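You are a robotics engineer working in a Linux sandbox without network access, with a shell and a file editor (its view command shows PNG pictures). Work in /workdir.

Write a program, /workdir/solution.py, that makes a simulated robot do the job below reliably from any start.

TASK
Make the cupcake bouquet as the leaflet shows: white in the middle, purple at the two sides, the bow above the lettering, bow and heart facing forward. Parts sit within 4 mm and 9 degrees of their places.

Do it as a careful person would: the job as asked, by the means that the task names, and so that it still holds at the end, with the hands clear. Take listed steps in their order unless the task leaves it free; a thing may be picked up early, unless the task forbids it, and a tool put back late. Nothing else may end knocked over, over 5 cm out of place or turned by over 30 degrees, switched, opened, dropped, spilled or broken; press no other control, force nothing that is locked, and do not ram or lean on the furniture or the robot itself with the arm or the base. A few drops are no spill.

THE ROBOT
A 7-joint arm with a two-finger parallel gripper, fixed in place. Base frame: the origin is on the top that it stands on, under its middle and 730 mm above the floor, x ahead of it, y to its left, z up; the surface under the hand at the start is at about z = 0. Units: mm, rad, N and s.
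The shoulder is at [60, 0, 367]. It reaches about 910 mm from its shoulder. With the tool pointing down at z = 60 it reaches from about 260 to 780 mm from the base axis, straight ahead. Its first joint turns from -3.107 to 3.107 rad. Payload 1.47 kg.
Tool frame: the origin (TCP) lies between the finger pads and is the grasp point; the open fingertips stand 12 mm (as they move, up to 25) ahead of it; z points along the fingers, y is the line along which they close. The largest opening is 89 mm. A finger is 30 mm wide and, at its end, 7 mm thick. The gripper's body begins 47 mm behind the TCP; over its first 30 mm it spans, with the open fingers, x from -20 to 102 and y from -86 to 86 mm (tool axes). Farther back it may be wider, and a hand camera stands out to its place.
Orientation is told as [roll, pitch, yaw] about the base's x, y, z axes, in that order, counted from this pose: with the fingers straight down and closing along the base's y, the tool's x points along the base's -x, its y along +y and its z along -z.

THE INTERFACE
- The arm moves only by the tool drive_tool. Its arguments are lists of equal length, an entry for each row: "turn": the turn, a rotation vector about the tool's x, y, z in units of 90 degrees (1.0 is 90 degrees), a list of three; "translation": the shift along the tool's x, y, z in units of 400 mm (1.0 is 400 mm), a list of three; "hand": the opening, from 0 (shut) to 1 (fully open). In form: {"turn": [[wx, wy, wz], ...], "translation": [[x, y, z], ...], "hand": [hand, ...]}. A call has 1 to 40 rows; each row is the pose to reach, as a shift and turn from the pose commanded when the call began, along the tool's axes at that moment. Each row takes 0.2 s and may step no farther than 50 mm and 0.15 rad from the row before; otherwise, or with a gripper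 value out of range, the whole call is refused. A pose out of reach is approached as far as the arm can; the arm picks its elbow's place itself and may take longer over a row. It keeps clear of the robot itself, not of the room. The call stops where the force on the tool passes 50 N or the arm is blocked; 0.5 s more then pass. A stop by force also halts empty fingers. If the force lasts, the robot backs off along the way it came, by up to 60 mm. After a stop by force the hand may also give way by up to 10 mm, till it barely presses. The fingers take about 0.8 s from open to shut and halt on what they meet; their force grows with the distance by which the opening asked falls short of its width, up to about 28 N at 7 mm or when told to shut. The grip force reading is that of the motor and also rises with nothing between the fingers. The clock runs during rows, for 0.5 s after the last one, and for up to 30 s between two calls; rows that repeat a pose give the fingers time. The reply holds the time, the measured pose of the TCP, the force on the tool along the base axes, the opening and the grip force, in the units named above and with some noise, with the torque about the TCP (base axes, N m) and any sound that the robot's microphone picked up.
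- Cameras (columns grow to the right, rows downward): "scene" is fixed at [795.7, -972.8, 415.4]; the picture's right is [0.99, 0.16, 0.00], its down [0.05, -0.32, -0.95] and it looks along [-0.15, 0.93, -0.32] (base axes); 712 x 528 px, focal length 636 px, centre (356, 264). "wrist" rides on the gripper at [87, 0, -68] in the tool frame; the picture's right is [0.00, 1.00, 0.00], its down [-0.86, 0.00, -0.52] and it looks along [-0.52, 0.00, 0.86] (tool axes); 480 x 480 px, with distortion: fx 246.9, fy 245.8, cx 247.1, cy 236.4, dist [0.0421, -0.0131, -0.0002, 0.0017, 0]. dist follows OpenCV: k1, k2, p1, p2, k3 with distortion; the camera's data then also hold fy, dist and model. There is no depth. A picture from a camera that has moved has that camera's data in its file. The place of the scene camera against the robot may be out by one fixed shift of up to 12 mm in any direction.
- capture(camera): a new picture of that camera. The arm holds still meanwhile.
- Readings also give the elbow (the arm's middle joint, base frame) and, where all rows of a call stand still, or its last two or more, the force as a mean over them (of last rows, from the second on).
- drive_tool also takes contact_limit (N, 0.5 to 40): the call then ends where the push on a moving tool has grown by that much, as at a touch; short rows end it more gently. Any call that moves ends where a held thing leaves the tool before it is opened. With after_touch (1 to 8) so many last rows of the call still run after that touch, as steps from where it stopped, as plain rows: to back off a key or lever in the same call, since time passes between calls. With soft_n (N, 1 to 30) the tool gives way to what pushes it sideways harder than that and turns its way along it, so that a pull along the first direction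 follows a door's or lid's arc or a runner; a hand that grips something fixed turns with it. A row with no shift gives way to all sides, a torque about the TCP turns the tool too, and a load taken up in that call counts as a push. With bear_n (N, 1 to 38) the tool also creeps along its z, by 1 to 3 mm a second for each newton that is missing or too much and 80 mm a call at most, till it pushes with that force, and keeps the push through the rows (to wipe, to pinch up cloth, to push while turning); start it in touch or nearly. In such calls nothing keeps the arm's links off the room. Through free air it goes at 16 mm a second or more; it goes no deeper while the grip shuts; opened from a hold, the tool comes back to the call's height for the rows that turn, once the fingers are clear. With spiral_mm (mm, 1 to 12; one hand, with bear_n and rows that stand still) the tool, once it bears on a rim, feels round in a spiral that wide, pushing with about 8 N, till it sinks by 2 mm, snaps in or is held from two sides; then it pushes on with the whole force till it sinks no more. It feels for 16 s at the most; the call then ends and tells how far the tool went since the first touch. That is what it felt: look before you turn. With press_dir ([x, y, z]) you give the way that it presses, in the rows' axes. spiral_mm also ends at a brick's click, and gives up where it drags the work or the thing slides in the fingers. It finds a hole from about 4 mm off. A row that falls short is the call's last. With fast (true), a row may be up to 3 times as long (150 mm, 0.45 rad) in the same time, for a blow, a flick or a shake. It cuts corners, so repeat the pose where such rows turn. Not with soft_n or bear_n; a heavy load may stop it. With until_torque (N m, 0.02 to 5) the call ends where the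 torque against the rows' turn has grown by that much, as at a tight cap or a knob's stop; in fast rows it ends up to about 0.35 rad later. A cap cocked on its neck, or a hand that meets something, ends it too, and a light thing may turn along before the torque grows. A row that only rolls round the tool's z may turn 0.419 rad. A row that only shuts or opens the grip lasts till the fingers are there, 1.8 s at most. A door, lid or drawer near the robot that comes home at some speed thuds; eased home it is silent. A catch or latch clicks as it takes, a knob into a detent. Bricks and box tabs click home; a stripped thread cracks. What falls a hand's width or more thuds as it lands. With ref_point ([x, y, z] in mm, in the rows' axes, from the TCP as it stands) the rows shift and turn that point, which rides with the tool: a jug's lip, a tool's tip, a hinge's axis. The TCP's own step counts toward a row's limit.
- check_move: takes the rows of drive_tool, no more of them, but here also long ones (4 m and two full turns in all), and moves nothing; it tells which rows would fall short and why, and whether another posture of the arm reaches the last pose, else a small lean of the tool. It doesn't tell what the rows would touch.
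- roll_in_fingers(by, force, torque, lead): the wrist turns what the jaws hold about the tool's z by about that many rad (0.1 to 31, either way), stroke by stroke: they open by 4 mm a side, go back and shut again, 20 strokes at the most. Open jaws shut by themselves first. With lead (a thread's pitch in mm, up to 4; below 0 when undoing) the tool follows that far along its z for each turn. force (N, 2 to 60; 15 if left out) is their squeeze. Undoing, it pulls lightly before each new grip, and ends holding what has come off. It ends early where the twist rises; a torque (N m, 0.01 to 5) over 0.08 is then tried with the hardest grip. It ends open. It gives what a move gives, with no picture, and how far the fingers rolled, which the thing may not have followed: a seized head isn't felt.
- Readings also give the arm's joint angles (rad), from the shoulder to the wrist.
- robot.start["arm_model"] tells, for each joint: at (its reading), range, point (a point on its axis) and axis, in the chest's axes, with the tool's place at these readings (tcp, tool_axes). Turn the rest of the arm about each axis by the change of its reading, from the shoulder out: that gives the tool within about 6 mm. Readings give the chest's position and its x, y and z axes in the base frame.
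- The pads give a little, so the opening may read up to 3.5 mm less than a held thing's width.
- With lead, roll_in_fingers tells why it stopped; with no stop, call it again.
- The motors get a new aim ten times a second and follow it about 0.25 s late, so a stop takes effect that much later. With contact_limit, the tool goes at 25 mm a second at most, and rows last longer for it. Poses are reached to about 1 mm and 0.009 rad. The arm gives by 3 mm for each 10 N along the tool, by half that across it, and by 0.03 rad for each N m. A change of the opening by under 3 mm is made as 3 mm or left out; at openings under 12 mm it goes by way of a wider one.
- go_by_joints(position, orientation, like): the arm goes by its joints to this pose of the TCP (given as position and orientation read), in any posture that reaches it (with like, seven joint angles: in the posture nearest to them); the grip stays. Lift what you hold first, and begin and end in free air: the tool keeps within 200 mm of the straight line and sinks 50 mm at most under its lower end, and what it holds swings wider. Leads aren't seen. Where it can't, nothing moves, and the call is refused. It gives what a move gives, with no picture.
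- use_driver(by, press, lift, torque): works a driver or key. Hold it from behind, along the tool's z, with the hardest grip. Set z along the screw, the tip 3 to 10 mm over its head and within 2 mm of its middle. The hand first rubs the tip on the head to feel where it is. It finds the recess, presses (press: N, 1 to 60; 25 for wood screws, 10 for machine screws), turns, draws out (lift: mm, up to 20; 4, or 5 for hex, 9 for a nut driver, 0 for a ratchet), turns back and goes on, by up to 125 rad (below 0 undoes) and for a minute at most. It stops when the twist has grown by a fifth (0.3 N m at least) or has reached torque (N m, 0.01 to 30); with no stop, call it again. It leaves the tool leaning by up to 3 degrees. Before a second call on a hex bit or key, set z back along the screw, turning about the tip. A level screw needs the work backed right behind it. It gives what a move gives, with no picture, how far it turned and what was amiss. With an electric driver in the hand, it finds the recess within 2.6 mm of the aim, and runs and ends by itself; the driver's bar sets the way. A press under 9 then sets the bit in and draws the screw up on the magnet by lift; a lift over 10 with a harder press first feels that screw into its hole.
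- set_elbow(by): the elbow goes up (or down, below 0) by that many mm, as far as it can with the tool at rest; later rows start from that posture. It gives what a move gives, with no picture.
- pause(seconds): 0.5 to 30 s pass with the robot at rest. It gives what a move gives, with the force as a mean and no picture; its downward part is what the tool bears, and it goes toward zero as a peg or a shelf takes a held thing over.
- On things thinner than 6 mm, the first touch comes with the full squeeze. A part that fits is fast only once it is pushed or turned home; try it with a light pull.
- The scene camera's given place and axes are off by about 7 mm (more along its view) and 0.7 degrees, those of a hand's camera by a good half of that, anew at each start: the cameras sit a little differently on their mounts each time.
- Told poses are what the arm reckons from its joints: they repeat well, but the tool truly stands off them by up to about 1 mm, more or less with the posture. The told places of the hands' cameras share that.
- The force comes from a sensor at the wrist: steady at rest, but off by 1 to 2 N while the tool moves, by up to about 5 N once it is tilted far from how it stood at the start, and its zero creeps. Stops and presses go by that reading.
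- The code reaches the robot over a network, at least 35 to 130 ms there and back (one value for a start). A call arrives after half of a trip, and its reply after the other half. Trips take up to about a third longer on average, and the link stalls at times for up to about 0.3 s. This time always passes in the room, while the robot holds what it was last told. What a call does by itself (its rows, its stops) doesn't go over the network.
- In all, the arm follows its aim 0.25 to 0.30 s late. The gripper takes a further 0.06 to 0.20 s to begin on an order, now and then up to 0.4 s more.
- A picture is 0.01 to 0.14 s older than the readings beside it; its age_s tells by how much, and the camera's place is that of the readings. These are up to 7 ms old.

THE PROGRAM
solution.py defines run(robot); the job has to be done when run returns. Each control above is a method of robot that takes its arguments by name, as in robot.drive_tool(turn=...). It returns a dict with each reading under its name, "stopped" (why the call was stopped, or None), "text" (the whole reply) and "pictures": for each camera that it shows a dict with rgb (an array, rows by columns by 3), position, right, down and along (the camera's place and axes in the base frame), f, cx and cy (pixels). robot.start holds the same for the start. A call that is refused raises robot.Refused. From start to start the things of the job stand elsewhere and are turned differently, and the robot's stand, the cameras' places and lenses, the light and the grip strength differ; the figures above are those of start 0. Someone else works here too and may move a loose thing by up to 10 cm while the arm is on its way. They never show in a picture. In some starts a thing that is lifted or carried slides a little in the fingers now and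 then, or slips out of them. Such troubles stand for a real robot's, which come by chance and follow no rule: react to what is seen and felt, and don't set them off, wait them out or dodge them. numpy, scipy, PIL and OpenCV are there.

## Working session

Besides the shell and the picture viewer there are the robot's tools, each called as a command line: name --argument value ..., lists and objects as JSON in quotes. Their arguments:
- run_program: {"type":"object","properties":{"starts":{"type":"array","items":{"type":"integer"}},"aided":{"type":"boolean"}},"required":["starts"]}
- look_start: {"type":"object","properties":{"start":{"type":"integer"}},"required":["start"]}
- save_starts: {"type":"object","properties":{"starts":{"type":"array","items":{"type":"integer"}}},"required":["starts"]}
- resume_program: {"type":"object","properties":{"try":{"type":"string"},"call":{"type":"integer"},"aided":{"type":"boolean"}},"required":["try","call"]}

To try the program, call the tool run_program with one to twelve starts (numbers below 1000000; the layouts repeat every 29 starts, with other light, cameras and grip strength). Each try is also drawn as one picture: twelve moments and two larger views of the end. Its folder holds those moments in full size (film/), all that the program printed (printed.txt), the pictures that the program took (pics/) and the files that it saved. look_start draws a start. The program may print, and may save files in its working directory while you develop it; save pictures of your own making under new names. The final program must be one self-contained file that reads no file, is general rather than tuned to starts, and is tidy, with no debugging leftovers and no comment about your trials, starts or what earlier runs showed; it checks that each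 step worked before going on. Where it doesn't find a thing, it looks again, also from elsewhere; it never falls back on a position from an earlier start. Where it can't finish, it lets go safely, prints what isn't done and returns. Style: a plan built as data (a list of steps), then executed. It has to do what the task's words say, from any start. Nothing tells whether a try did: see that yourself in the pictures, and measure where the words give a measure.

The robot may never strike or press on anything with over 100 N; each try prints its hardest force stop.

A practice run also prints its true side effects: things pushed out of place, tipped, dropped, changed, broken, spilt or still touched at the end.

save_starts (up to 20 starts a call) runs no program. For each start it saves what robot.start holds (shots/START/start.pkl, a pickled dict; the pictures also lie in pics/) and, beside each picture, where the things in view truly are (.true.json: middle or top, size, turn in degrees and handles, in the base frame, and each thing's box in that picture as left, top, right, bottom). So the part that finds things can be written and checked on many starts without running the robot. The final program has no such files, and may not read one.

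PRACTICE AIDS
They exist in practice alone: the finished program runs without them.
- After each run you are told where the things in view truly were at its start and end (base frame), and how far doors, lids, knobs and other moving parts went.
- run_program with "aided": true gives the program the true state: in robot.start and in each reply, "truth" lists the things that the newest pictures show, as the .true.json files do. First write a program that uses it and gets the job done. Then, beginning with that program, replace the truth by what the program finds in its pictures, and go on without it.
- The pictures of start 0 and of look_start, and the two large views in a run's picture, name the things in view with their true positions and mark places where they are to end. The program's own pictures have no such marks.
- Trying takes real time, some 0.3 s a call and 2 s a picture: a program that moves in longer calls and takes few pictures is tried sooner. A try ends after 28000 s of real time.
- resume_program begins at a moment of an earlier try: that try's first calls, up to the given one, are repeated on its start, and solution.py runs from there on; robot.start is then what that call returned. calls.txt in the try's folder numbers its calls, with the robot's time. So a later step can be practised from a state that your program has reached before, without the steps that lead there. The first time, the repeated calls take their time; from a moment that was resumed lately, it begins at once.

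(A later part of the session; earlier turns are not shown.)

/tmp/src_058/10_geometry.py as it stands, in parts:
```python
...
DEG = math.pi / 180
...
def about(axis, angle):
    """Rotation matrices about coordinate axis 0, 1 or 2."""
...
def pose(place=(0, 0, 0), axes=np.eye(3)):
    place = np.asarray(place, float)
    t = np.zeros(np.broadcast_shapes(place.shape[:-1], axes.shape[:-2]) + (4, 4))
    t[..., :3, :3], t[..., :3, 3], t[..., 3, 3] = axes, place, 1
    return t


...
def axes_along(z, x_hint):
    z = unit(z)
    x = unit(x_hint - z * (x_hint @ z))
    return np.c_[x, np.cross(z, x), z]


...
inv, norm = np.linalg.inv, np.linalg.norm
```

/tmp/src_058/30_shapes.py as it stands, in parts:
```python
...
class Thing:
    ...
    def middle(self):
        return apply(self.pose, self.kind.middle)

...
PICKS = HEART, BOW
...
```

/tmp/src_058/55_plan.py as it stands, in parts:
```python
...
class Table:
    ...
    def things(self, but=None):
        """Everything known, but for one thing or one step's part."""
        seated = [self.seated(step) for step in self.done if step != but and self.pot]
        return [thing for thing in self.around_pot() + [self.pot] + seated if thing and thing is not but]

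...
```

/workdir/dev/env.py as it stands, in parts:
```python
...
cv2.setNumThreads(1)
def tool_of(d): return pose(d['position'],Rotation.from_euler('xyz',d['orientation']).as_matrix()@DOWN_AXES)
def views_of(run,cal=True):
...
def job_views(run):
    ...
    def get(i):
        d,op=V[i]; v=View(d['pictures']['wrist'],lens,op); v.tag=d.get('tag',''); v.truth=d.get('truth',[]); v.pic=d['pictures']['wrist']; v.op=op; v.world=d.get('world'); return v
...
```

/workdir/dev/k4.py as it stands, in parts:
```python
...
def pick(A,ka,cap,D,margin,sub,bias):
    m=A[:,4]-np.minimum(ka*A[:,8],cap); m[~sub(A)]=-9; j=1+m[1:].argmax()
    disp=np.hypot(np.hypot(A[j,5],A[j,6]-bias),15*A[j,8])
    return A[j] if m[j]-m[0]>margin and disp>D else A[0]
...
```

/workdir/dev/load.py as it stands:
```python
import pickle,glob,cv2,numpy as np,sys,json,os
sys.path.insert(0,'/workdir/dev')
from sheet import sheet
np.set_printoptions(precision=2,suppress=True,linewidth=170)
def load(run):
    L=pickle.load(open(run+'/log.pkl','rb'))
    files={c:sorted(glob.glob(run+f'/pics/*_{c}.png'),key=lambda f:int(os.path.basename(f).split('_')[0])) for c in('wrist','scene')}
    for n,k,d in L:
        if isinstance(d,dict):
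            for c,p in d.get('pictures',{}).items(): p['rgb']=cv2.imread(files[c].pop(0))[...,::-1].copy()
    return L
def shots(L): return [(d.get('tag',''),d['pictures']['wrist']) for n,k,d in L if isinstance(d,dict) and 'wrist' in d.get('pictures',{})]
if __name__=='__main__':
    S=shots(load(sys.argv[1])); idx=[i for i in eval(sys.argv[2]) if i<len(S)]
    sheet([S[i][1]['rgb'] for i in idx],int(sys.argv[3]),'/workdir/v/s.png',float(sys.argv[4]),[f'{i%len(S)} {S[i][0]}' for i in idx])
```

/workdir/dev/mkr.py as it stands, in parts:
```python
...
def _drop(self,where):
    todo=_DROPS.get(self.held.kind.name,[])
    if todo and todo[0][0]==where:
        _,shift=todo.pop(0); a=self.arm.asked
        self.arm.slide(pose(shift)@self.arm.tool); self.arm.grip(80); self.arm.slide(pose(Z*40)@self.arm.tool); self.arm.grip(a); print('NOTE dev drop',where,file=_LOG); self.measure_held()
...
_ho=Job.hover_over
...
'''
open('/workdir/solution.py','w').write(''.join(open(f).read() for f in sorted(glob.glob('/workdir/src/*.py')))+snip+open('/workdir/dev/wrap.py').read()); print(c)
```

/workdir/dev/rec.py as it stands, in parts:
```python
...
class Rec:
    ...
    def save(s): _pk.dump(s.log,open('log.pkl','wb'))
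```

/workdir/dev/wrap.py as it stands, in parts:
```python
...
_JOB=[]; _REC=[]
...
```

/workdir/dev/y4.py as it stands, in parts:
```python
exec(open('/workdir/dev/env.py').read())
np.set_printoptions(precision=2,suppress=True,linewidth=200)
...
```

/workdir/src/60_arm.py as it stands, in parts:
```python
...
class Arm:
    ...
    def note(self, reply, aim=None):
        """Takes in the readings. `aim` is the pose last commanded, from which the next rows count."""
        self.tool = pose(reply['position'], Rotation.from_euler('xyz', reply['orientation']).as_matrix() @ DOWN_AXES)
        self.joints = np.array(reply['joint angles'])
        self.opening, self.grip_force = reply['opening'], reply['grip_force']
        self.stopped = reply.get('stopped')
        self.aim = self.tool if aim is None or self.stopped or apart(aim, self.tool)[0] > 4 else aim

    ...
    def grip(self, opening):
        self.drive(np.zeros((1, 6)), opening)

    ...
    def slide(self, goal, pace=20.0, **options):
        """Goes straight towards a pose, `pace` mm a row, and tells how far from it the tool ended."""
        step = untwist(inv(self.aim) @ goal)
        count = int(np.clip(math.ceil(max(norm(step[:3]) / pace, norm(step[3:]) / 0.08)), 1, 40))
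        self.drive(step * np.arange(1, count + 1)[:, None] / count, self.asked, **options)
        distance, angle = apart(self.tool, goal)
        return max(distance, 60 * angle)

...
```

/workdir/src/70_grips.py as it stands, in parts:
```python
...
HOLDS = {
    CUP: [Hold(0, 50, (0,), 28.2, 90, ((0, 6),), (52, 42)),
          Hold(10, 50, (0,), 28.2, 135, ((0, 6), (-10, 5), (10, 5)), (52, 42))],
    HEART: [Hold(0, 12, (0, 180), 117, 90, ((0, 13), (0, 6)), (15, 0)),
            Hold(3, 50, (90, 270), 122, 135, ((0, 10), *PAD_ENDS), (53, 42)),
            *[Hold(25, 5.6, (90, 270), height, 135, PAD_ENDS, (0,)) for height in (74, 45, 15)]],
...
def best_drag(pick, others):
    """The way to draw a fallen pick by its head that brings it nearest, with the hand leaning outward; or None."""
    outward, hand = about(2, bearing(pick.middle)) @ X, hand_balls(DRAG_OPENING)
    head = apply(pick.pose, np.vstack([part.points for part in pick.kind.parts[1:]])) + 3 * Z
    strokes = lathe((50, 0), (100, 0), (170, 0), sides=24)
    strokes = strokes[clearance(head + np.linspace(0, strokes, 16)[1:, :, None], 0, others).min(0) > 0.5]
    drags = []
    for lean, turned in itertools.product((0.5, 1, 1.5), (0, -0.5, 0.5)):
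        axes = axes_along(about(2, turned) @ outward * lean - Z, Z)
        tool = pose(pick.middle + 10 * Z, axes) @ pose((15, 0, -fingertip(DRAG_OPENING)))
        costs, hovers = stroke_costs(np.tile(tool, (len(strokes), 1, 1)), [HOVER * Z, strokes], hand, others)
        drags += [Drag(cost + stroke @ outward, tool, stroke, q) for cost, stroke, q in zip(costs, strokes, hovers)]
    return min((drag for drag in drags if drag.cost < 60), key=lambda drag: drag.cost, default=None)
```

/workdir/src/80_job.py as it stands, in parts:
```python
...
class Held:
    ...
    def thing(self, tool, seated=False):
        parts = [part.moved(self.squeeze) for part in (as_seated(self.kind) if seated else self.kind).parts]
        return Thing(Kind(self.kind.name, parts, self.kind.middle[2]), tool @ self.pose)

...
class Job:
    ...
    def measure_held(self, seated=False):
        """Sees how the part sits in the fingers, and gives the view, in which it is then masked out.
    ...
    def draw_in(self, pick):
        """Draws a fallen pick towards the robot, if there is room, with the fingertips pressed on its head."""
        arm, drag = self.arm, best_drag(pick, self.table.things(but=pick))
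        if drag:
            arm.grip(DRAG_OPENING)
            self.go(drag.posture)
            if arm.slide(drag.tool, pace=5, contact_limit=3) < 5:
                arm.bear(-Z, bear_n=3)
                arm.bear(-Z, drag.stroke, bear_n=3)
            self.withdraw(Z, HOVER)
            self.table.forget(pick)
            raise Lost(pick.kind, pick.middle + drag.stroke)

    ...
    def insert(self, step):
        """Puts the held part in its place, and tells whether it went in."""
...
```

resume_program --try "058_start150" --call 374

```text
start 150: the program ran to its end; ended at 855 s after 168 calls; force stops 0; side effects: none; picture: runs/059_start150/film.png
truly, at the start (base frame, mm): bouquet pot middle [356.0, -272.0, 59.0], turned -176.0 degrees; green stem cup middle [710.0, -181.0, 29.0], turned -180.0 degrees; green stem cup middle [640.0, -181.0, 29.0], turned -180.0 degrees; green stem cup middle [531.0, -426.0, 19.0], turned -64.0 degrees; green stem cup middle [570.0, -181.0, 29.0], turned -180.0 degrees; green stem cup middle [475.0, -62.0, 19.0], turned -159.0 degrees; green stem cup middle [473.0, -238.0, 20.0], turned -105.0 degrees; green stem cup middle [570.0, -255.0, 29.0], turned -180.0 degrees; white rose cupcake middle [101.0, -250.0, 28.0], turned 115.0 degrees; purple rose cupcake middle [69.0, -347.0, 28.0], turned 162.0 degrees; pink rose cupcake middle [344.0, -114.0, 24.0], turned 72.0 degrees; pink rose cupcake middle [-26.0, -309.0, 28.0], turned -104.0 degrees; purple rose cupcake middle [196.0, -288.0, 28.0], turned -57.0 degrees; pink rose cupcake middle [38.0, -280.0, 28.0], turned -10.0 degrees; pink rose cupcake middle [132.0, -317.0, 28.0], turned 37.0 degrees; pink bow pick middle [710.0, -255.0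, 55.0], turned -180.0 degrees
truly, at the end (base frame, mm): bouquet pot middle [356.0, -272.0, 59.0], turned -176.0 degrees; green stem cup middle [356.0, -275.0, 117.0], turned 93.0 degrees; green stem cup middle [393.0, -331.0, 99.0], turned -174.0 degrees; green stem cup middle [326.0, -335.0, 99.0], turned -62.0 degrees; green stem cup middle [385.0, -216.0, 99.0], turned 160.0 degrees; green stem cup middle [319.0, -220.0, 99.0], turned -130.0 degrees; green stem cup middle [290.0, -279.0, 99.0], turned -133.0 degrees; green stem cup middle [422.0, -271.0, 99.0], turned 151.0 degrees; white rose cupcake middle [356.0, -275.0, 145.0], turned -177.0 degrees; purple rose cupcake middle [436.0, -271.0, 124.0], turned -81.0 degrees; pink rose cupcake middle [312.0, -208.0, 124.0], turned 7.0 degrees; pink rose cupcake middle [320.0, -347.0, 124.0], turned -7.0 degrees; purple rose cupcake middle [276.0, -280.0, 124.0], turned -8.0 degrees; pink rose cupcake middle [391.0, -204.0, 124.0], turned 102.0 degrees; pink rose cupcake middle [400.0, -342.0, 124.0], turned 113.0 degrees; pink bow pick middle [710.0, -255.0, 55.0], turned 180.0 degrees
Stopped because the heart is not where it was. Not done: heart (back), bow (front).
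```

```bash
cd /workdir; cut -c1-260 runs/059_start150/dev.txt
```

```text
c2 p0 begin [] -> None (0.1s)
   grip cost 1.4 w 12 open 28 lean -15 [-0.45  0.93  0.11  1.08  0.04  0.87 -0.43]
c5 p1 sight [<heart [ 784.8 -255.2  128. ] t0.0> [V]] -> 0.91 (0.1s)
c5 p1 approach [<heart [ 784.8 -255.2  128. ] t0.0> <functools._lru_cache_wrapper object at 0x7fd1880af690>] -> [[1.38 [0 12 [0 180] 117 90 [[0 13] [0 6]] [15 0]] T[  3.1   0.  128.5] 28 [-0.45  0.93  0.11  1.08  0.04  0.87 -0.43]] [V]] (0.2s)
c8 p2 sight [<heart [ 785.3 -255.   128. ] t0.1> [V V]] -> 0.85 (0.2s)
   held 0.00 12.0 24.9 [0. 0. 0.] [-0. -0. -0.] 
c14 p3 measure_held [] -> V (0.0s)
NOTE dev drop lift
   held 0.00 0.0 17.7 [0. 0. 0.] [-0. -0. -0.] 
c19 p4 measure_held [] RAISED Lost('the heart is not where it was')
c19 p4 take [<heart [ 785.3 -255.   128. ] t0.1> <functools._lru_cache_wrapper object at 0x7fd1880af690>] RAISED Lost('the heart is not where it was')
c19 p4 attempt [heart@back] RAISED Lost('the heart is not where it was')
c27 p7 update [[V V V] None] -> None (0.4s)
     [<pot [ 355.9 -275.6   80.5] t0.2> <rack [ 641.1 -218.1    7.7] t0.0> <leaflet [ 125.1 -616.4  130. ] t0.0>] <bow [ 710.1 -255.1   87.1] t1.1> <heart [ 842.5 -301.5   24.6] t79.9> MISSING ['pot']
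c52 p19 update [[V V V V V V V V] None] -> None (1.0s)
     [<pot [ 355.9 -275.6   80.5] t0.2> <rack [ 641.1 -218.1    7.7] t0.0> <leaflet [ 124.5 -620.1  130. ] t0.0>] <bow [ 710.1 -255.1   87.1] t1.1> <heart [ 842.5 -301.5   24.6] t79.9>  []
c52 p19 find_missing [[ 781.84 -300.32  211.61]] -> None (1.9s)
c64 p22 sight [<heart [ 842.2 -301.    24.1] t79.6> [V V V]] -> 0.85 (0.1s)
c71 p22 attempt [heart@back] RAISED Lost('the heart is not where it was')
c80 p25 update [[V V V] None] -> None (0.6s)
     [<pot [ 355.9 -275.6   80.5] t0.2> <rack [ 641.1 -218.1    7.7] t0.0> <leaflet [ 124.5 -620.1  130. ] t0.0>] <bow [ 710.1 -255.1   87.1] t1.1> <heart [ 838.  -307.6   24.5] t79.7>  []
c80 p25 find_missing [[ 677.95 -345.03   24.09]] -> None (0.8s)
c87 p28 sight [<heart [ 837.6 -307.3   24.6] t79.6> [V V V]] -> 0.83 (0.1s)
c94 p28 attempt [heart@back] RAISED Lost('the heart is not where it was')
c103 p31 update [[V V V] None] -> None (0.6s)
     [<pot [ 355.9 -275.6   80.5] t0.2> <rack [ 641.1 -218.1    7.7] t0.0> <leaflet [ 124.5 -620.1  130. ] t0.0>] <bow [ 710.1 -255.1   87.1] t1.1> <heart [ 834.3 -312.9   24.5] t79.7>  []
c103 p31 find_missing [[ 673.35 -351.26   24.57]] -> None (0.8s)
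c112 p34 sight [<heart [ 833.7 -313.1   24.4] t79.5> [V V V]] -> 0.84 (0.1s)
c118 p34 attempt [heart@back] RAISED Lost('the heart is not where it was')
c129 p37 update [[V V V] None] -> None (0.7s)
     [<pot [ 355.9 -275.6   80.5] t0.2> <rack [ 641.1 -218.1    7.7] t0.0> <leaflet [ 124.5 -620.1  130. ] t0.0>] <bow [ 710.1 -255.1   87.1] t1.1> <heart [ 829.9 -317.9   25.2] t79.8>  []
c129 p37 find_missing [[ 669.51 -357.06   24.42]] -> None (0.9s)
c136 p40 sight [<heart [ 829.9 -317.7   24.3] t79.6> [V V V]] -> 0.84 (0.1s)
c143 p40 attempt [heart@back] RAISED Lost('the heart is not where it was')
c152 p43 update [[V V V] None] -> None (0.8s)
     [<pot [ 355.9 -275.6   80.5] t0.2> <rack [ 641.1 -218.1    7.7] t0.0> <leaflet [ 124.5 -620.1  130. ] t0.0>] <bow [ 710.1 -255.1   87.1] t1.1> <heart [ 826.3 -322.    25.1] t80.1>  []
c152 p43 find_missing [[ 665.67 -361.74   24.34]] -> None (1.0s)
c159 p46 sight [<heart [ 826.2 -321.8   24.6] t79.5> [V V V]] -> 0.83 (0.1s)
c166 p46 attempt [heart@back] RAISED Lost('the heart is not where it was')
real 281 cpu 31 calls 169 pics 47
```

View /workdir/runs/059_start150/film.png

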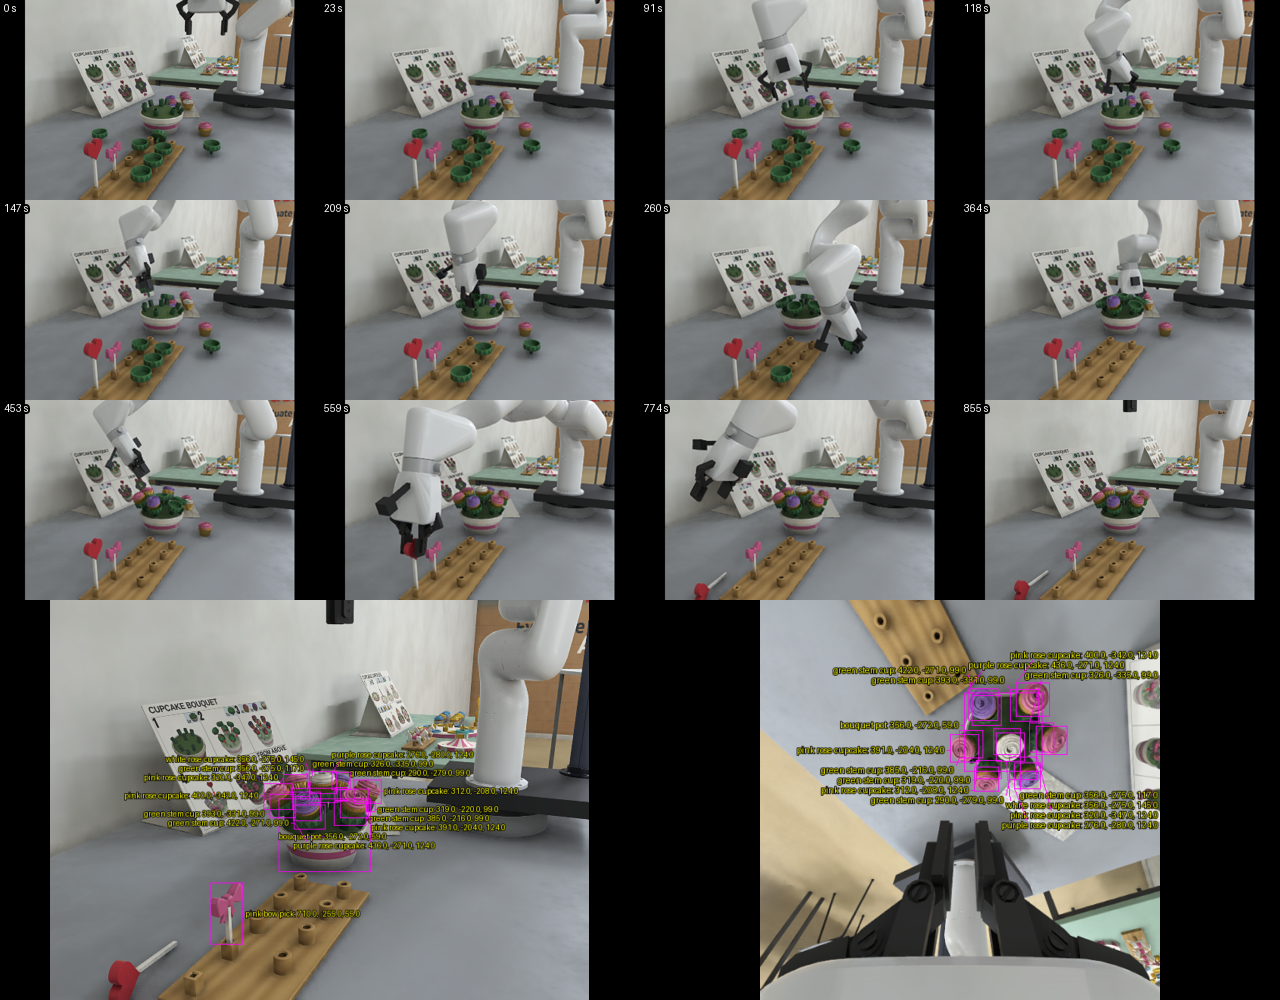

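```bash
cd /workdir; cat > /tmp/e.py <<'E'
import sys; sys.path.insert(0,'/workdir/dev'); from ed import *
sub('src/70_grips.py',"tool = pose(pick.middle + 10 * Z, axes)","tool = pose(np.r_[pick.middle[:2], head[:, 2].max()], axes)")
sub('src/80_job.py',"if arm.slide(drag.tool, pace=5, contact_limit=3) < 5:","if arm.slide(drag.tool, pace=4, contact_limit=3) < 12:")
E
python3 /tmp/e.py; python3 dev/mkr.py 058_start150 14 "{'heart':[('lift',(0,-90,0))]}"
```

```text
374
```

resume_program --try "058_start150" --call 374

```text
start 150: the program ran to its end; ended at 727 s after 135 calls; force stops 0; side effects: none; picture: runs/060_start150/film.png
truly, at the start (base frame, mm): bouquet pot middle [356.0, -272.0, 59.0], turned -176.0 degrees; green stem cup middle [710.0, -181.0, 29.0], turned -180.0 degrees; green stem cup middle [640.0, -181.0, 29.0], turned -180.0 degrees; green stem cup middle [531.0, -426.0, 19.0], turned -64.0 degrees; green stem cup middle [570.0, -181.0, 29.0], turned -180.0 degrees; green stem cup middle [475.0, -62.0, 19.0], turned -159.0 degrees; green stem cup middle [473.0, -238.0, 20.0], turned -105.0 degrees; green stem cup middle [570.0, -255.0, 29.0], turned -180.0 degrees; white rose cupcake middle [101.0, -250.0, 28.0], turned 115.0 degrees; purple rose cupcake middle [69.0, -347.0, 28.0], turned 162.0 degrees; pink rose cupcake middle [344.0, -114.0, 24.0], turned 72.0 degrees; pink rose cupcake middle [-26.0, -309.0, 28.0], turned -104.0 degrees; purple rose cupcake middle [196.0, -288.0, 28.0], turned -57.0 degrees; pink rose cupcake middle [38.0, -280.0, 28.0], turned -10.0 degrees; pink rose cupcake middle [132.0, -317.0, 28.0], turned 37.0 degrees; pink bow pick middle [710.0, -255.0, 55.0], turned -180.0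 degrees
truly, at the end (base frame, mm): bouquet pot middle [356.0, -272.0, 59.0], turned -176.0 degrees; green stem cup middle [356.0, -275.0, 117.0], turned 93.0 degrees; green stem cup middle [393.0, -331.0, 99.0], turned -174.0 degrees; green stem cup middle [326.0, -335.0, 99.0], turned -61.0 degrees; green stem cup middle [385.0, -216.0, 99.0], turned 159.0 degrees; green stem cup middle [319.0, -220.0, 99.0], turned -129.0 degrees; green stem cup middle [290.0, -279.0, 99.0], turned -133.0 degrees; green stem cup middle [422.0, -271.0, 99.0], turned 151.0 degrees; white rose cupcake middle [356.0, -275.0, 145.0], turned -177.0 degrees; purple rose cupcake middle [436.0, -271.0, 124.0], turned -81.0 degrees; pink rose cupcake middle [312.0, -208.0, 124.0], turned 8.0 degrees; pink rose cupcake middle [320.0, -347.0, 124.0], turned -7.0 degrees; purple rose cupcake middle [276.0, -280.0, 124.0], turned -8.0 degrees; pink rose cupcake middle [391.0, -204.0, 124.0], turned 102.0 degrees; pink rose cupcake middle [400.0, -342.0, 124.0], turned 113.0 degrees; pink bow pick middle [350.0, -178.0, 112.0], turned -176.0 degrees
```

```bash
cd /workdir; grep -v "   held\| approach \|find_missing\|measure_held \[\] ->" runs/060_start150/dev.txt | sed 's/\[<pot.*<leaflet[^>]*>\]//' | cut -c1-200
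```

```text
c2 p0 begin [] -> None (0.1s)
   grip cost 1.4 w 12 open 28 lean -15 [-0.45  0.93  0.11  1.08  0.04  0.87 -0.43]
c5 p1 sight [<heart [ 785.  -255.2  128. ] t0.0> [V]] -> 0.90 (0.2s)
c8 p2 sight [<heart [ 785.2 -255.2  127.9] t0.0> [V V]] -> 0.86 (0.1s)
NOTE dev drop lift
c19 p4 measure_held [] RAISED Lost('the heart is not where it was')
c19 p4 take [<heart [ 785.2 -255.2  127.9] t0.0> <functools._lru_cache_wrapper object at 0x7f32e84ab690>] RAISED Lost('the heart is not where it was')
c19 p4 attempt [heart@back] RAISED Lost('the heart is not where it was')
c27 p7 update [[V V V] None] -> None (0.4s)
      <bow [ 710.1 -255.1   87.1] t1.1> <heart [ 714.9 -299.4   24.8] t80.0> MISSING ['pot']
c52 p19 update [[V V V V V V V V] None] -> None (1.0s)
      <bow [ 710.1 -255.1   87.1] t1.1> <heart [ 714.9 -299.4   24.8] t80.0>  []
c61 p22 sight [<heart [ 714.8 -300.5   23.9] t79.7> [V V V]] -> 0.81 (0.1s)
   grip cost 22.6 w 12 open 28 lean 30 [-0.5   0.83 -0.02  1.73  2.04  0.45 -2.42]
c65 p23 sight [<heart [ 714.7 -300.5   23.9] t79.7> [V V V V]] -> 0.79 (0.1s)
c68 p24 sight [<heart [ 715.  -300.4   24.1] t79.5> [V V V V V]] -> 0.80 (0.1s)
   lift NOTE [-17.32 -10.    42.  ]
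c75 p25 take [<heart [ 715.  -300.4   24.1] t79.5> <functools._lru_cache_wrapper object at 0x7f32e84ab690>] -> None (0.9s)
   pot 0.29 [ 0.  0.  0. -0. -0. -0.]
c85 p26 locate_seat [heart@back [V]] -> T[ 360.  -342.3   75.6] (0.1s)
   pot 0.32 [ 0.08  0.19  0.06  0.   -0.    0.  ]
c87 p27 locate_seat [heart@back [V V]] -> T[ 359.9 -342.5   75.7] (0.1s)
91 STOP execute/attempt/insert/lower_into/resists/slide stopped in row 6: the force on the tool changed by as much as was asked; the commanded pose now lies on the row's line, as far along as the tool
   tug 0.8774829165228297 True
c94 p28 insert [heart@back] -> True (0.3s)
   seat heart back 1 score 0.88 tilt 0.9 0.9 [ 0.74 -1.05  0.67] 
c95 p29 check_seat [heart@back [V]] -> None (0.0s)
c95 p29 attempt [heart@back] -> None (1.7s)
   grip cost 4.8 w 14 open 30 lean -0 [-0.41  1.02  0.05  0.94 -0.03  1.19 -0.36]
c98 p30 sight [<bow [ 709.9 -254.9   86. ] t0.0> [V]] -> 0.71 (0.1s)
c101 p31 sight [<bow [ 709.9 -255.1   86. ] t0.1> [V V]] -> 0.72 (0.2s)
c107 p32 take [<bow [ 709.9 -255.1   86. ] t0.1> <functools._lru_cache_wrapper object at 0x7f32e84ab690>] -> None (0.5s)
   pot 0.4 [ 0.25 -0.54 -0.07  0.02  0.01 -0.01]
c117 p33 locate_seat [bow@front [V]] -> T[ 351.4 -206.5   74.5] (0.1s)
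   pot 0.36 [ 0.21 -0.41 -0.13  0.02  0.02 -0.06]
c119 p34 locate_seat [bow@front [V V]] -> T[ 351.5 -206.6   74.4] (0.1s)
123 STOP execute/attempt/insert/lower_into/resists/slide stopped in row 3: the force on the tool changed by as much as was asked; the commanded pose now lies on the row's line, as far along as the too
   tug -0.07225903722425109 True
c126 p35 insert [bow@front] -> True (0.3s)
   seat bow front 1 score 0.75 tilt 2.1 2.1 [ 0.35 -0.81 -0.08] 
c127 p36 check_seat [bow@front [V]] -> None (0.0s)
c127 p36 attempt [bow@front] -> None (1.0s)
c134 p39 inspect_pot [] -> [V V V] (0.9s)
   seat purple cupcake left 3 score 0.58 tilt 1.2 1.4 [ 0.14 -1.6  -0.78] 
c134 p39 check_seat [purple cupcake@left [V V V]] -> None (0.1s)
   seat purple cupcake right 3 score 0.56 tilt 2.9 3.0 [ 0.04 -0.63 -0.59] 
c134 p39 check_seat [purple cupcake@right [V V V]] -> None (0.1s)
   seat pink cupcake back left 3 score 0.50 tilt 2.5 2.5 [ 0.02 -0.72 -0.05] 
c134 p39 check_seat [pink cupcake@back left [V V V]] -> None (0.1s)
   seat pink cupcake back right 3 score 0.63 tilt 5.1 5.1 [-0.43 -0.06 -0.12] 
c134 p39 check_seat [pink cupcake@back right [V V V]] -> None (0.0s)
   seat pink cupcake front left 3 score 0.56 tilt 1.6 1.7 [ 0.13  1.24 -0.11] 
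c134 p39 check_seat [pink cupcake@front left [V V V]] -> None (0.1s)
   seat pink cupcake front right 3 score 0.70 tilt 2.3 2.3 [-0.48 -0.49  0.05] 
c134 p39 check_seat [pink cupcake@front right [V V V]] -> None (0.1s)
   seat white cupcake middle 3 score 0.63 tilt 2.7 2.7 [0.27 1.32 0.22] 
c134 p39 check_seat [white cupcake@middle [V V V]] -> None (0.1s)
   seat heart back 3 score 0.74 tilt 0.3 0.6 [ 0.04 -0.32  0.04] 
c134 p39 check_seat [heart@back [V V V]] -> None (0.1s)
   seat bow front 3 score 0.74 tilt 1.1 1.1 [ 0.41 -0.6   0.44] 
c134 p39 check_seat [bow@front [V V V]] -> None (0.1s)
c134 p39 review [] -> None (1.5s)
real 180 cpu 7 calls 136 pics 40
```

```bash
cd /workdir; python3 - <<'E'
s=open('dev/mkr.py').read()
s=s.replace("""    if todo and todo[0][0]==where:
""","""    if todo and todo[0][0]=='lay' and where=='lift':
        _,(x,y,yaw)=todo.pop(0); a=self.arm.asked; d=about(2,yaw*DEG)@X; k=self.held.kind
        foot=np.r_[x,y,12]-k.middle[2]*d
        for tl in (50,35,20,10):
            end=_ho(self,[pose(foot,axes_along(d*math.tan(tl*DEG)+Z,np.cross(d,Z)))])
            if end is not None: break
        self.arm.slide(pose(-10*Z)@end@inv(self.held.pose),pace=4,contact_limit=2); self.arm.grip(50); self.arm.slide(self.arm.tool@pose(-60*Z)); self.arm.grip(a); print('NOTE dev lay',tl,file=_LOG); self.measure_held()
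    if todo and todo[0][0]==where:
""")
open('dev/mkr.py','w').write(s)
E
python3 dev/mkr.py 058_start150 14 "{'heart':[('lay',(660,-510,-85))],'bow':[('lay',(650,-313,90))]}"; cat > dev/rs.sh <<'E'
grep -v "   held\| approach \|find_missing\|measure_held \[\] ->\|check_seat\|   pot \|locate_seat\|cupcake \(left\|right\|back\|front\|middle\)\| take \| update " $1/dev.txt | sed 's/\[<pot.*<leaflet[^>]*>\]//' | cut -c1-${2:-170}
E
chmod +x dev/rs.sh
```

```text
374
```

resume_program --try "058_start150" --call 374

```text
start 150: the program ran to its end; ended at 900 s after 232 calls; force stops 0; side effects: none; picture: runs/061_start150/film.png
truly, at the start (base frame, mm): bouquet pot middle [356.0, -272.0, 59.0], turned -176.0 degrees; green stem cup middle [710.0, -181.0, 29.0], turned -180.0 degrees; green stem cup middle [640.0, -181.0, 29.0], turned -180.0 degrees; green stem cup middle [531.0, -426.0, 19.0], turned -64.0 degrees; green stem cup middle [570.0, -181.0, 29.0], turned -180.0 degrees; green stem cup middle [475.0, -62.0, 19.0], turned -159.0 degrees; green stem cup middle [473.0, -238.0, 20.0], turned -105.0 degrees; green stem cup middle [570.0, -255.0, 29.0], turned -180.0 degrees; white rose cupcake middle [101.0, -250.0, 28.0], turned 115.0 degrees; purple rose cupcake middle [69.0, -347.0, 28.0], turned 162.0 degrees; pink rose cupcake middle [344.0, -114.0, 24.0], turned 72.0 degrees; pink rose cupcake middle [-26.0, -309.0, 28.0], turned -104.0 degrees; purple rose cupcake middle [196.0, -288.0, 28.0], turned -57.0 degrees; pink rose cupcake middle [38.0, -280.0, 28.0], turned -10.0 degrees; pink rose cupcake middle [132.0, -317.0, 28.0], turned 37.0 degrees; pink bow pick middle [710.0, -255.0, 55.0], turned -180.0 degrees
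truly, at the end (base frame, mm): bouquet pot middle [356.0, -272.0, 59.0], turned -176.0 degrees; green stem cup middle [356.0, -275.0, 117.0], turned 93.0 degrees; green stem cup middle [393.0, -331.0, 99.0], turned -174.0 degrees; green stem cup middle [326.0, -335.0, 99.0], turned -61.0 degrees; green stem cup middle [385.0, -216.0, 99.0], turned 159.0 degrees; green stem cup middle [319.0, -220.0, 99.0], turned -129.0 degrees; green stem cup middle [290.0, -280.0, 99.0], turned -133.0 degrees; green stem cup middle [422.0, -271.0, 99.0], turned 151.0 degrees; white rose cupcake middle [356.0, -276.0, 145.0], turned -177.0 degrees; purple rose cupcake middle [436.0, -271.0, 124.0], turned -81.0 degrees; pink rose cupcake middle [312.0, -208.0, 124.0], turned 8.0 degrees; pink rose cupcake middle [320.0, -347.0, 124.0], turned -6.0 degrees; purple rose cupcake middle [276.0, -281.0, 124.0], turned -8.0 degrees; pink rose cupcake middle [391.0, -204.0, 124.0], turned 101.0 degrees; pink rose cupcake middle [400.0, -342.0, 124.0], turned 113.0 degrees; pink bow pick middle [351.0, -178.0, 113.0], turned 3.0 degrees
```

```bash
cd /workdir; dev/rs.sh runs/061_start150
```

```text
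c2 p0 begin [] -> None (0.1s)
   grip cost 1.4 w 12 open 28 lean -15 [-0.45  0.93  0.11  1.08  0.04  0.87 -0.43]
c5 p1 sight [<heart [ 784.9 -255.1  128. ] t0.0> [V]] -> 0.91 (0.1s)
c8 p2 sight [<heart [ 785.2 -255.   127.9] t0.0> [V V]] -> 0.86 (0.2s)
NOTE dev lay 10
c23 p4 measure_held [] RAISED Lost('the heart is not where it was')
c23 p4 attempt [heart@back] RAISED Lost('the heart is not where it was')
      <bow [ 710.1 -255.1   87.1] t1.1> <heart [ 608.3 -431.1    7.7] t89.0> MISSING ['pot']
      <bow [ 710.1 -255.1   87.1] t1.1> <heart [ 608.3 -431.1    7.7] t89.0>  []
c63 p22 sight [<heart [ 608.  -431.2    6.2] t89.5> [V V V]] -> 0.80 (0.1s)
   grip cost 18.1 w 50 open 66 lean -75 [-0.78  1.16 -0.    0.92  0.28  1.1   1.36]
c66 p23 sight [<heart [ 607.6 -431.3    5.6] t89.9> [V V V V]] -> 0.75 (0.1s)
c69 p24 sight [<heart [ 607.6 -431.3    5.6] t89.9> [V V V V V]] RAISED Lost('the heart is not where it was')
c71 p24 attempt [heart@back] RAISED Lost('the heart is not where it was')
      <bow [ 710.1 -255.1   87.1] t1.1> <heart [ 608.  -431.2    8.4] t89.1>  []
c83 p30 sight [<heart [ 608.  -431.5    6.1] t89.8> [V V V]] -> 0.84 (0.1s)
   grip cost 24.6 w 50 open 66 lean 75 [-0.84  1.11  0.12  1.02  0.18  1.02 -1.76]
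c86 p31 sight [<heart [ 608.  -431.4    6.2] t89.7> [V V V V]] -> 0.85 (0.1s)
c89 p32 sight [<heart [ 607.9 -431.2    6.1] t89.8> [V V V V V]] -> 0.83 (0.2s)
c103 p34 insert [heart@back] RAISED Lost('the pot is not where it was')
c103 p34 attempt [heart@back] RAISED Lost('the pot is not where it was')
c112 p37 inspect_pot [] -> [V V V] (0.5s)
123 STOP execute/attempt/insert/lower_into/resists/slide stopped in row 3: the force on the tool changed by as much as was asked; the commanded pose now lies on the row's
   tug 0.5116498033225838 True
c126 p40 insert [heart@back] -> True (0.2s)
   seat heart back 1 score 0.80 tilt 2.0 2.0 [0.9  0.   0.43] 
c127 p41 attempt [heart@back] -> None (0.3s)
   grip cost 4.9 w 14 open 30 lean -0 [-0.41  1.02  0.05  0.94 -0.03  1.19 -0.36]
c131 p42 sight [<bow [ 710.3 -254.7   86. ] t0.0> [V]] -> 0.70 (0.1s)
c134 p43 sight [<bow [ 710.  -254.7   86. ] t0.1> [V V]] -> 0.71 (0.2s)
144 STOP execute/attempt/fetch/take/_drop/slide stopped in row 20: the force on the tool changed by as much as was asked; the commanded pose now lies on the row's line, a
NOTE dev lay 50
c148 p45 measure_held [] RAISED Lost('the bow is not where it was')
c148 p45 attempt [bow@front] RAISED Lost('the bow is not where it was')
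      <bow [ 651.8 -337.8    8. ] t87.1>  []
c163 p51 sight [<bow [ 651.7 -338.     7.5] t86.6> [V V V]] -> 0.80 (0.1s)
   grip cost 16.8 w 55 open 71 lean -60 [-0.26  0.89 -0.14  1.51 -0.55  0.66 -1.49]
c166 p52 sight [<bow [ 651.7 -338.     7.5] t86.6> [V V V V]] -> 0.82 (0.1s)
c169 p53 sight [<bow [ 651.7 -338.     7.1] t87.0> [V V V V V]] -> 0.81 (0.2s)
190 STOP execute/attempt/insert/lower_into/slide stopped in row 11: the force on the tool changed by as much as was asked; the commanded pose now lies on the row's line, 
193 STOP execute/attempt/insert/lower_into/slide stopped in row 3: the force on the tool changed by as much as was asked; the commanded pose now lies on the row's line, a
199 STOP execute/attempt/insert/lower_into/slide stopped in row 11: the force on the tool changed by as much as was asked; the commanded pose now lies on the row's line, 
202 STOP execute/attempt/insert/lower_into/slide stopped in row 4: the force on the tool changed by as much as was asked; the commanded pose now lies on the row's line, a
   tug 8.217914910405531 False
218 STOP execute/attempt/insert/lower_into/resists/slide stopped in row 7: the force on the tool changed by as much as was asked; the commanded pose now lies on the row's
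   tug 2.148722748326665 True
c221 p65 insert [bow@front] -> True (1.0s)
   seat bow front 1 score 0.72 tilt 1.7 1.7 [-1.   -0.36  1.92] 
c222 p66 attempt [bow@front] -> None (2.6s)
c231 p69 inspect_pot [] -> [V V V] (1.0s)
   seat heart back 3 score 0.80 tilt 2.0 2.1 [0.45 4.02 0.08] 
   seat bow front 3 score 0.67 tilt 1.0 1.0 [-0.68 -0.68  0.51] 
c231 p69 review [] -> None (1.6s)
real 341 cpu 14 calls 233 pics 70
```

```bash
cd /workdir; python3 - <<'E'
s=open('dev/mkr.py').read()
if 'argv[4]' not in s:
    s=s.replace("+snip+open(","+snip+(open(sys.argv[4]).read() if len(sys.argv)>4 else '')+open(")
open('dev/mkr.py','w').write(s)
E
cat > dev/snip_drag.py <<'E'

_DRAWN=set(); _bg=best_grip; _ALL=dict(HOLDS)
def best_grip(thing,*a):
    if thing.kind in PICKS and thing.tilt>1:
        if thing.kind not in _DRAWN: return None
        HOLDS[thing.kind]=_ALL[thing.kind][2:] if thing in _JOB[0].table.loose and thing.kind not in _PUT else _ALL[thing.kind]
    return _bg(thing,*a)
_di=Job.draw_in; _PUT=set()
def draw_in(self,p):
    _DRAWN.add(p.kind); d=best_drag(p,self.table.things(but=p)); print('NOTE drag',d and (d.cost,d.stroke,d.tool[:3,2]),file=_LOG); _di(self,p)
Job.draw_in=draw_in
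_ld=Job.let_down
def let_down(self,g):
    _PUT.add(self.held.kind); _ld(self,g)
Job.let_down=let_down
E
python3 dev/mkr.py 058_start150 14 "{'heart':[('lay',(690,-480,-60))],'bow':[('lay',(700,-400,90))]}" dev/snip_drag.py
```

```text
374
```

resume_program --try "058_start150" --call 374

```text
start 150: the program ran to its end; ended at 1297 s after 430 calls; force stops 0; side effects: none; picture: runs/062_start150/film.png
truly, at the start (base frame, mm): bouquet pot middle [356.0, -272.0, 59.0], turned -176.0 degrees; green stem cup middle [710.0, -181.0, 29.0], turned -180.0 degrees; green stem cup middle [640.0, -181.0, 29.0], turned -180.0 degrees; green stem cup middle [531.0, -426.0, 19.0], turned -64.0 degrees; green stem cup middle [570.0, -181.0, 29.0], turned -180.0 degrees; green stem cup middle [475.0, -62.0, 19.0], turned -159.0 degrees; green stem cup middle [473.0, -238.0, 20.0], turned -105.0 degrees; green stem cup middle [570.0, -255.0, 29.0], turned -180.0 degrees; white rose cupcake middle [101.0, -250.0, 28.0], turned 115.0 degrees; purple rose cupcake middle [69.0, -347.0, 28.0], turned 162.0 degrees; pink rose cupcake middle [344.0, -114.0, 24.0], turned 72.0 degrees; pink rose cupcake middle [-26.0, -309.0, 28.0], turned -104.0 degrees; purple rose cupcake middle [196.0, -288.0, 28.0], turned -57.0 degrees; pink rose cupcake middle [38.0, -280.0, 28.0], turned -10.0 degrees; pink rose cupcake middle [132.0, -317.0, 28.0], turned 37.0 degrees; pink bow pick middle [710.0, -255.0, 55.0], turned -180.0 degrees
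truly, at the end (base frame, mm): bouquet pot middle [356.0, -272.0, 59.0], turned -176.0 degrees; green stem cup middle [356.0, -276.0, 117.0], turned 94.0 degrees; green stem cup middle [393.0, -331.0, 99.0], turned -174.0 degrees; green stem cup middle [326.0, -335.0, 99.0], turned -61.0 degrees; green stem cup middle [385.0, -216.0, 99.0], turned 159.0 degrees; green stem cup middle [319.0, -220.0, 99.0], turned -129.0 degrees; green stem cup middle [290.0, -279.0, 99.0], turned -133.0 degrees; green stem cup middle [422.0, -271.0, 99.0], turned 151.0 degrees; white rose cupcake middle [356.0, -276.0, 145.0], turned -177.0 degrees; purple rose cupcake middle [436.0, -271.0, 124.0], turned -81.0 degrees; pink rose cupcake middle [312.0, -208.0, 124.0], turned 10.0 degrees; pink rose cupcake middle [320.0, -347.0, 124.0], turned -7.0 degrees; purple rose cupcake middle [276.0, -280.0, 124.0], turned -8.0 degrees; pink rose cupcake middle [391.0, -204.0, 124.0], turned 101.0 degrees; pink rose cupcake middle [400.0, -342.0, 124.0], turned 113.0 degrees; pink bow pick middle [333.0, -235.0, 129.0], turned -138.0 degrees
Stopped because no bow was found. Not done: bow (front).
```

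```bash
cd /workdir; dev/rs.sh $(ls -d runs/* | tail -1)
```

```text
c2 p0 begin [] -> None (0.1s)
   grip cost 1.4 w 12 open 28 lean -15 [-0.45  0.93  0.11  1.08  0.04  0.87 -0.43]
c5 p1 sight [<heart [ 784.9 -255.1  128. ] t0.0> [V]] -> 0.92 (0.1s)
c8 p2 sight [<heart [ 785.1 -255.1  127.9] t0.0> [V V]] -> 0.88 (0.2s)
NOTE dev lay 10
c23 p4 measure_held [] RAISED Lost('the heart is not where it was')
c23 p4 attempt [heart@back] RAISED Lost('the heart is not where it was')
      <bow [ 710.1 -255.1   87.1] t1.1> <heart [ 666.9 -401.5    9.9] t88.0>  []
c37 p10 sight [<heart [ 666.7 -401.8    5.7] t89.8> [V V V]] -> 0.84 (0.1s)
NOTE drag (np.float64(-138.05692055133252), array([-170.,    0.,    0.]), array([ 0.21, -0.4 , -0.89]))
c43 p10 attempt [heart@back] RAISED Lost('the heart is not where it was')
      <bow [ 710.1 -255.1   87.1] t1.1> <heart [ 626.1 -401.7    6.7] t90.0>  []
c57 p16 sight [<heart [ 626.  -402.4    6.3] t89.7> [V V V]] -> 0.86 (0.1s)
   grip cost 60.7 w 5.6 open 21.6 lean -90 [-0.61  0.89  0.    1.39  0.    0.86  0.23]
c60 p17 sight [<heart [ 625.8 -402.2    6.5] t89.6> [V V V V]] -> 0.86 (0.1s)
c63 p18 sight [<heart [ 625.8 -402.3    6.5] t89.6> [V V V V V]] -> 0.85 (0.2s)
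69 STOP execute/attempt/fetch/set_aside/put_down/hover_over/hover_over/go_to_work/go/travel/<genexpr>/swing the held thing left the tool; the commanded pose is now the me
70 STOP execute/attempt/fetch/set_aside/put_down/hover_over/hover_over/go_to_work/go/travel/<genexpr>/swing the held thing left the tool; the commanded pose is now the me
c71 p20 measure_held [] RAISED Lost('the heart is not where it was')
c71 p20 put_down [[T[410.   32.1   8. ] T[325.2  -3.    8. ] T[290.  -87.9   8. ] T[ 325.2 -172.7    8. ] T[ 410.  -207.9    8. ] T[ 494.9 -172.7    8. ] T[530.  -87.9   
c71 p20 attempt [heart@back] RAISED Lost('the heart is not where it was')
      <bow [ 710.1 -255.1   87.1] t1.1> <heart [ 494.2 -315.9    9.8] t87.6>  []
c85 p26 sight [<heart [ 493.9 -315.7    6. ] t90.0> [V V V]] -> 0.85 (0.2s)
   grip cost 50.5 w 5.6 open 21.6 lean 30 [-0.22  1.37 -0.16  0.84 -0.54  1.74  2.49]
c90 p27 sight [<heart [ 493.8 -315.8    6.1] t89.7> [V V V V]] -> 0.84 (0.2s)
c93 p28 sight [<heart [ 493.8 -315.8    6.2] t89.6> [V V V V V]] -> 0.84 (0.2s)
111 STOP execute/attempt/insert/lower_into/resists/slide stopped in row 10: the force on the tool changed by as much as was asked; the commanded pose now lies on the row'
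   tug 2.8821546881990665 True
c114 p32 insert [heart@back] -> True (0.3s)
   seat heart back 1 score 0.74 tilt 3.7 3.7 [-0.29  3.42  0.08] 
c115 p33 attempt [heart@back] -> None (2.1s)
   grip cost 4.8 w 14 open 30 lean -0 [-0.41  1.02  0.05  0.94 -0.03  1.19 -0.36]
c119 p34 sight [<bow [ 709.8 -255.    86. ] t0.0> [V]] -> 0.72 (0.1s)
c122 p35 sight [<bow [ 710.  -254.9   86. ] t0.0> [V V]] -> 0.72 (0.2s)
NOTE dev lay 50
c137 p37 measure_held [] RAISED Lost('the bow is not where it was')
c137 p37 attempt [bow@front] RAISED Lost('the bow is not where it was')
      <bow [ 705.5 -408.8    8.1] t87.1>  []
c152 p43 sight [<bow [ 705.2 -408.6    7.8] t86.9> [V V V]] -> 0.81 (0.1s)
NOTE drag (np.float64(-164.77218321082947), array([-147.22,   85.  ,    0.  ]), array([ 0.4 , -0.73, -0.55]))
c161 p43 attempt [bow@front] RAISED Lost('the bow is not where it was')
      <bow [ 643.1 -377.7    8.3] t88.0>  []
c178 p49 sight [<bow [ 643.1 -377.5    7.2] t86.7> [V V V]] -> 0.77 (0.1s)
   grip cost 68.6 w 5.6 open 21.6 lean 30 [-0.21  1.08 -0.15  1.4  -1.25  0.88  2.29]
c182 p50 sight [<bow [ 643.1 -377.5    7.2] t86.7> [V V V V]] -> 0.78 (0.1s)
c185 p51 sight [<bow [ 643.1 -377.5    7.2] t86.8> [V V V V V]] -> 0.77 (0.1s)
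204 STOP execute/attempt/insert/lower_into/slide stopped in row 7: the force on the tool changed by as much as was asked; the commanded pose now lies on the row's line, a
209 STOP execute/attempt/insert/lower_into/resists/slide stopped in row 4: the force on the tool changed by as much as was asked; the commanded pose now lies on the row's
   tug 0.4390080636691458 True
c212 p56 insert [bow@front] -> True (0.3s)
   seat bow front 1 score 0.00 tilt 0.6 0.6 [-0.11 -0.14 -0.1 ] NOTE
c221 p60 inspect_pot [] -> [V V V] (0.8s)
   seat bow front 3 score 0.00 tilt 1.5 1.5 [-0.53  0.41  0.03] NOTE
c221 p60 attempt [bow@front] RAISED Lost('the bow is not where it was')
   on pot NOTE bow 0.18800323192909088 [-43.85 -74.12 136.31] [0.73 0.34 0.6 ]
       MISSING ['bow']
   on pot NOTE bow 0.057267959955022 [-39.84 -74.08 136.93] [ 0.88  0.45 -0.15]
       MISSING ['bow']
   on pot NOTE bow 0.16617794699416988 [ 43.39 -61.53 154.73] [-0.7   0.49  0.52]
       MISSING ['bow']
   on pot NOTE bow 0.23100953598474758 [-38.16 -70.86 135.03] [0.82 0.03 0.57]
       MISSING ['bow']
   on pot NOTE bow 0.12067935312895536 [-43.18 -72.67 137.84] [0.89 0.45 0.03]
       MISSING ['bow']
c329 p111 attempt [bow@front] RAISED Trouble('no bow was found')
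   on pot NOTE bow 0.10337602524044766 [-13.04 -46.26 163.35] [0.11 0.04 0.99]
       MISSING ['bow']
   on pot NOTE bow 0.057563152773986354 [-44.83 -74.54 140.73] [ 0.89  0.44 -0.07]
       MISSING ['bow']
c379 p135 attempt [bow@front] RAISED Trouble('no bow was found')
   on pot NOTE bow 0.14067850183044212 [ 41.45 -74.8  145.77] [-0.61  0.79 -0.07]
       MISSING ['bow']
   on pot NOTE bow 0.21336027511401853 [-33.67 -75.78 140.89] [0.67 0.04 0.74]
       MISSING ['bow']
c429 p159 attempt [bow@front] RAISED Trouble('no bow was found')
real 681 cpu 169 calls 431 pics 160
```

```bash
cd /workdir; cat > dev/x1.py <<'E'
exec(open('/workdir/dev/env.py').read())
G=job_views('/workdir/runs/062_start150')
for i in [*range(39,44),*range(64,71),*range(157,162),186,189,*range(203,211)]:
    n,k,d=G.L[i]
    if isinstance(d,dict) and d.get('position'): print(i,d['tag'].split('/')[-1],d.get('position'),d.get('opening'),d.get('grip_force'),d.get('force'),d.get('time_s'),(d.get('stopped') or '')[:30])
ims=[]
for i in [k for k in G.all if 62<k<72 or 184<k<214]:
    v=G(i); im=v.pic['rgb'].copy(); cv2.putText(im,str(i),(5,20),0,0.7,(255,255,0),2); ims.append(cv2.resize(im,(400,400)))
while len(ims)%5: ims.append(ims[0]*0)
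from PIL import Image
Image.fromarray(np.vstack([np.hstack(ims[j:j+5]) for j in range(0,len(ims),5)])).save('v/x1.png')
E
python3 dev/x1.py
```

```text
39 swing [667.8, -404.5, 114.6] 12.5 0.1 [0.0, -0.4, -0.3] 611.7 
40 slide [668.0, -404.3, 45.0] 12.5 0.1 [0.1, 0.1, 0.0] 616.0 
41 bear [668.9, -404.8, 41.3] 12.5 0.0 [-1.0, -0.4, 4.3] 619.7 
42 bear [497.5, -404.7, 32.3] 12.5 0.0 [0.0, -0.3, -0.1] 623.3 
43 slide [497.7, -404.3, 102.0] 12.5 0.0 [0.1, -0.4, -0.1] 625.2 
64 grip [594.4, -368.6, 28.9] 6.0 24.0 [-0.1, -0.4, -0.2] 670.1 
65 await_steady_grip [594.4, -368.6, 28.9] 6.0 24.3 [-0.2, -0.4, -0.1] 671.3 
66 await_steady_grip [594.4, -368.6, 28.9] 6.0 23.8 [-0.1, -0.3, -0.2] 672.5 
67 slide [593.8, -369.0, 78.5] 6.0 24.8 [-0.1, -0.2, -0.9] 674.3 
69 swing [594.7, -368.5, 139.2] 0.0 20.8 [-0.1, -0.2, -0.4] 676.0 the held thing left the tool; 
70 swing [594.8, -368.4, 139.3] 0.0 20.2 [-0.2, -0.3, -0.4] 676.7 the held thing left the tool; 
157 swing [699.4, -397.6, 114.4] 12.7 0.1 [0.2, -0.7, 0.9] 815.2 
158 slide [699.5, -397.7, 43.9] 12.7 0.1 [0.2, -0.5, 0.9] 819.5 
159 bear [699.8, -397.9, 39.7] 13.3 0.5 [0.1, -0.6, 3.4] 823.2 
160 bear [552.2, -313.2, 35.4] 12.7 0.1 [0.1, -0.4, 0.8] 826.9 
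161 slide [551.1, -313.1, 104.5] 12.7 0.1 [0.1, -0.5, 0.7] 828.7 
186 grip [643.0, -408.6, 28.2] 6.0 24.5 [0.1, -0.6, 1.4] 872.6 
189 slide [642.2, -408.2, 77.6] 6.0 24.2 [-0.1, -0.5, 0.4] 876.8 
203 slide [347.6, -145.0, 122.7] 6.0 24.2 [0.2, -0.5, 0.6] 891.8 
204 slide [348.5, -149.8, 116.9] 6.0 24.1 [0.3, -0.8, 0.8] 893.7 stopped in row 7: the force on
206 bear [349.3, -160.7, 102.0] 6.0 24.3 [-0.9, -0.4, 1.4] 897.5 
207 slide [349.3, -160.6, 101.8] 6.0 23.9 [-0.8, -0.1, 4.0] 898.4 
209 slide [349.3, -160.2, 101.6] 6.0 24.1 [-0.2, -0.8, 2.0] 900.0 stopped in row 4: the force on
210 slide [349.3, -160.2, 101.5] 6.0 23.9 [-1.4, 1.4, 5.1] 900.9 
```

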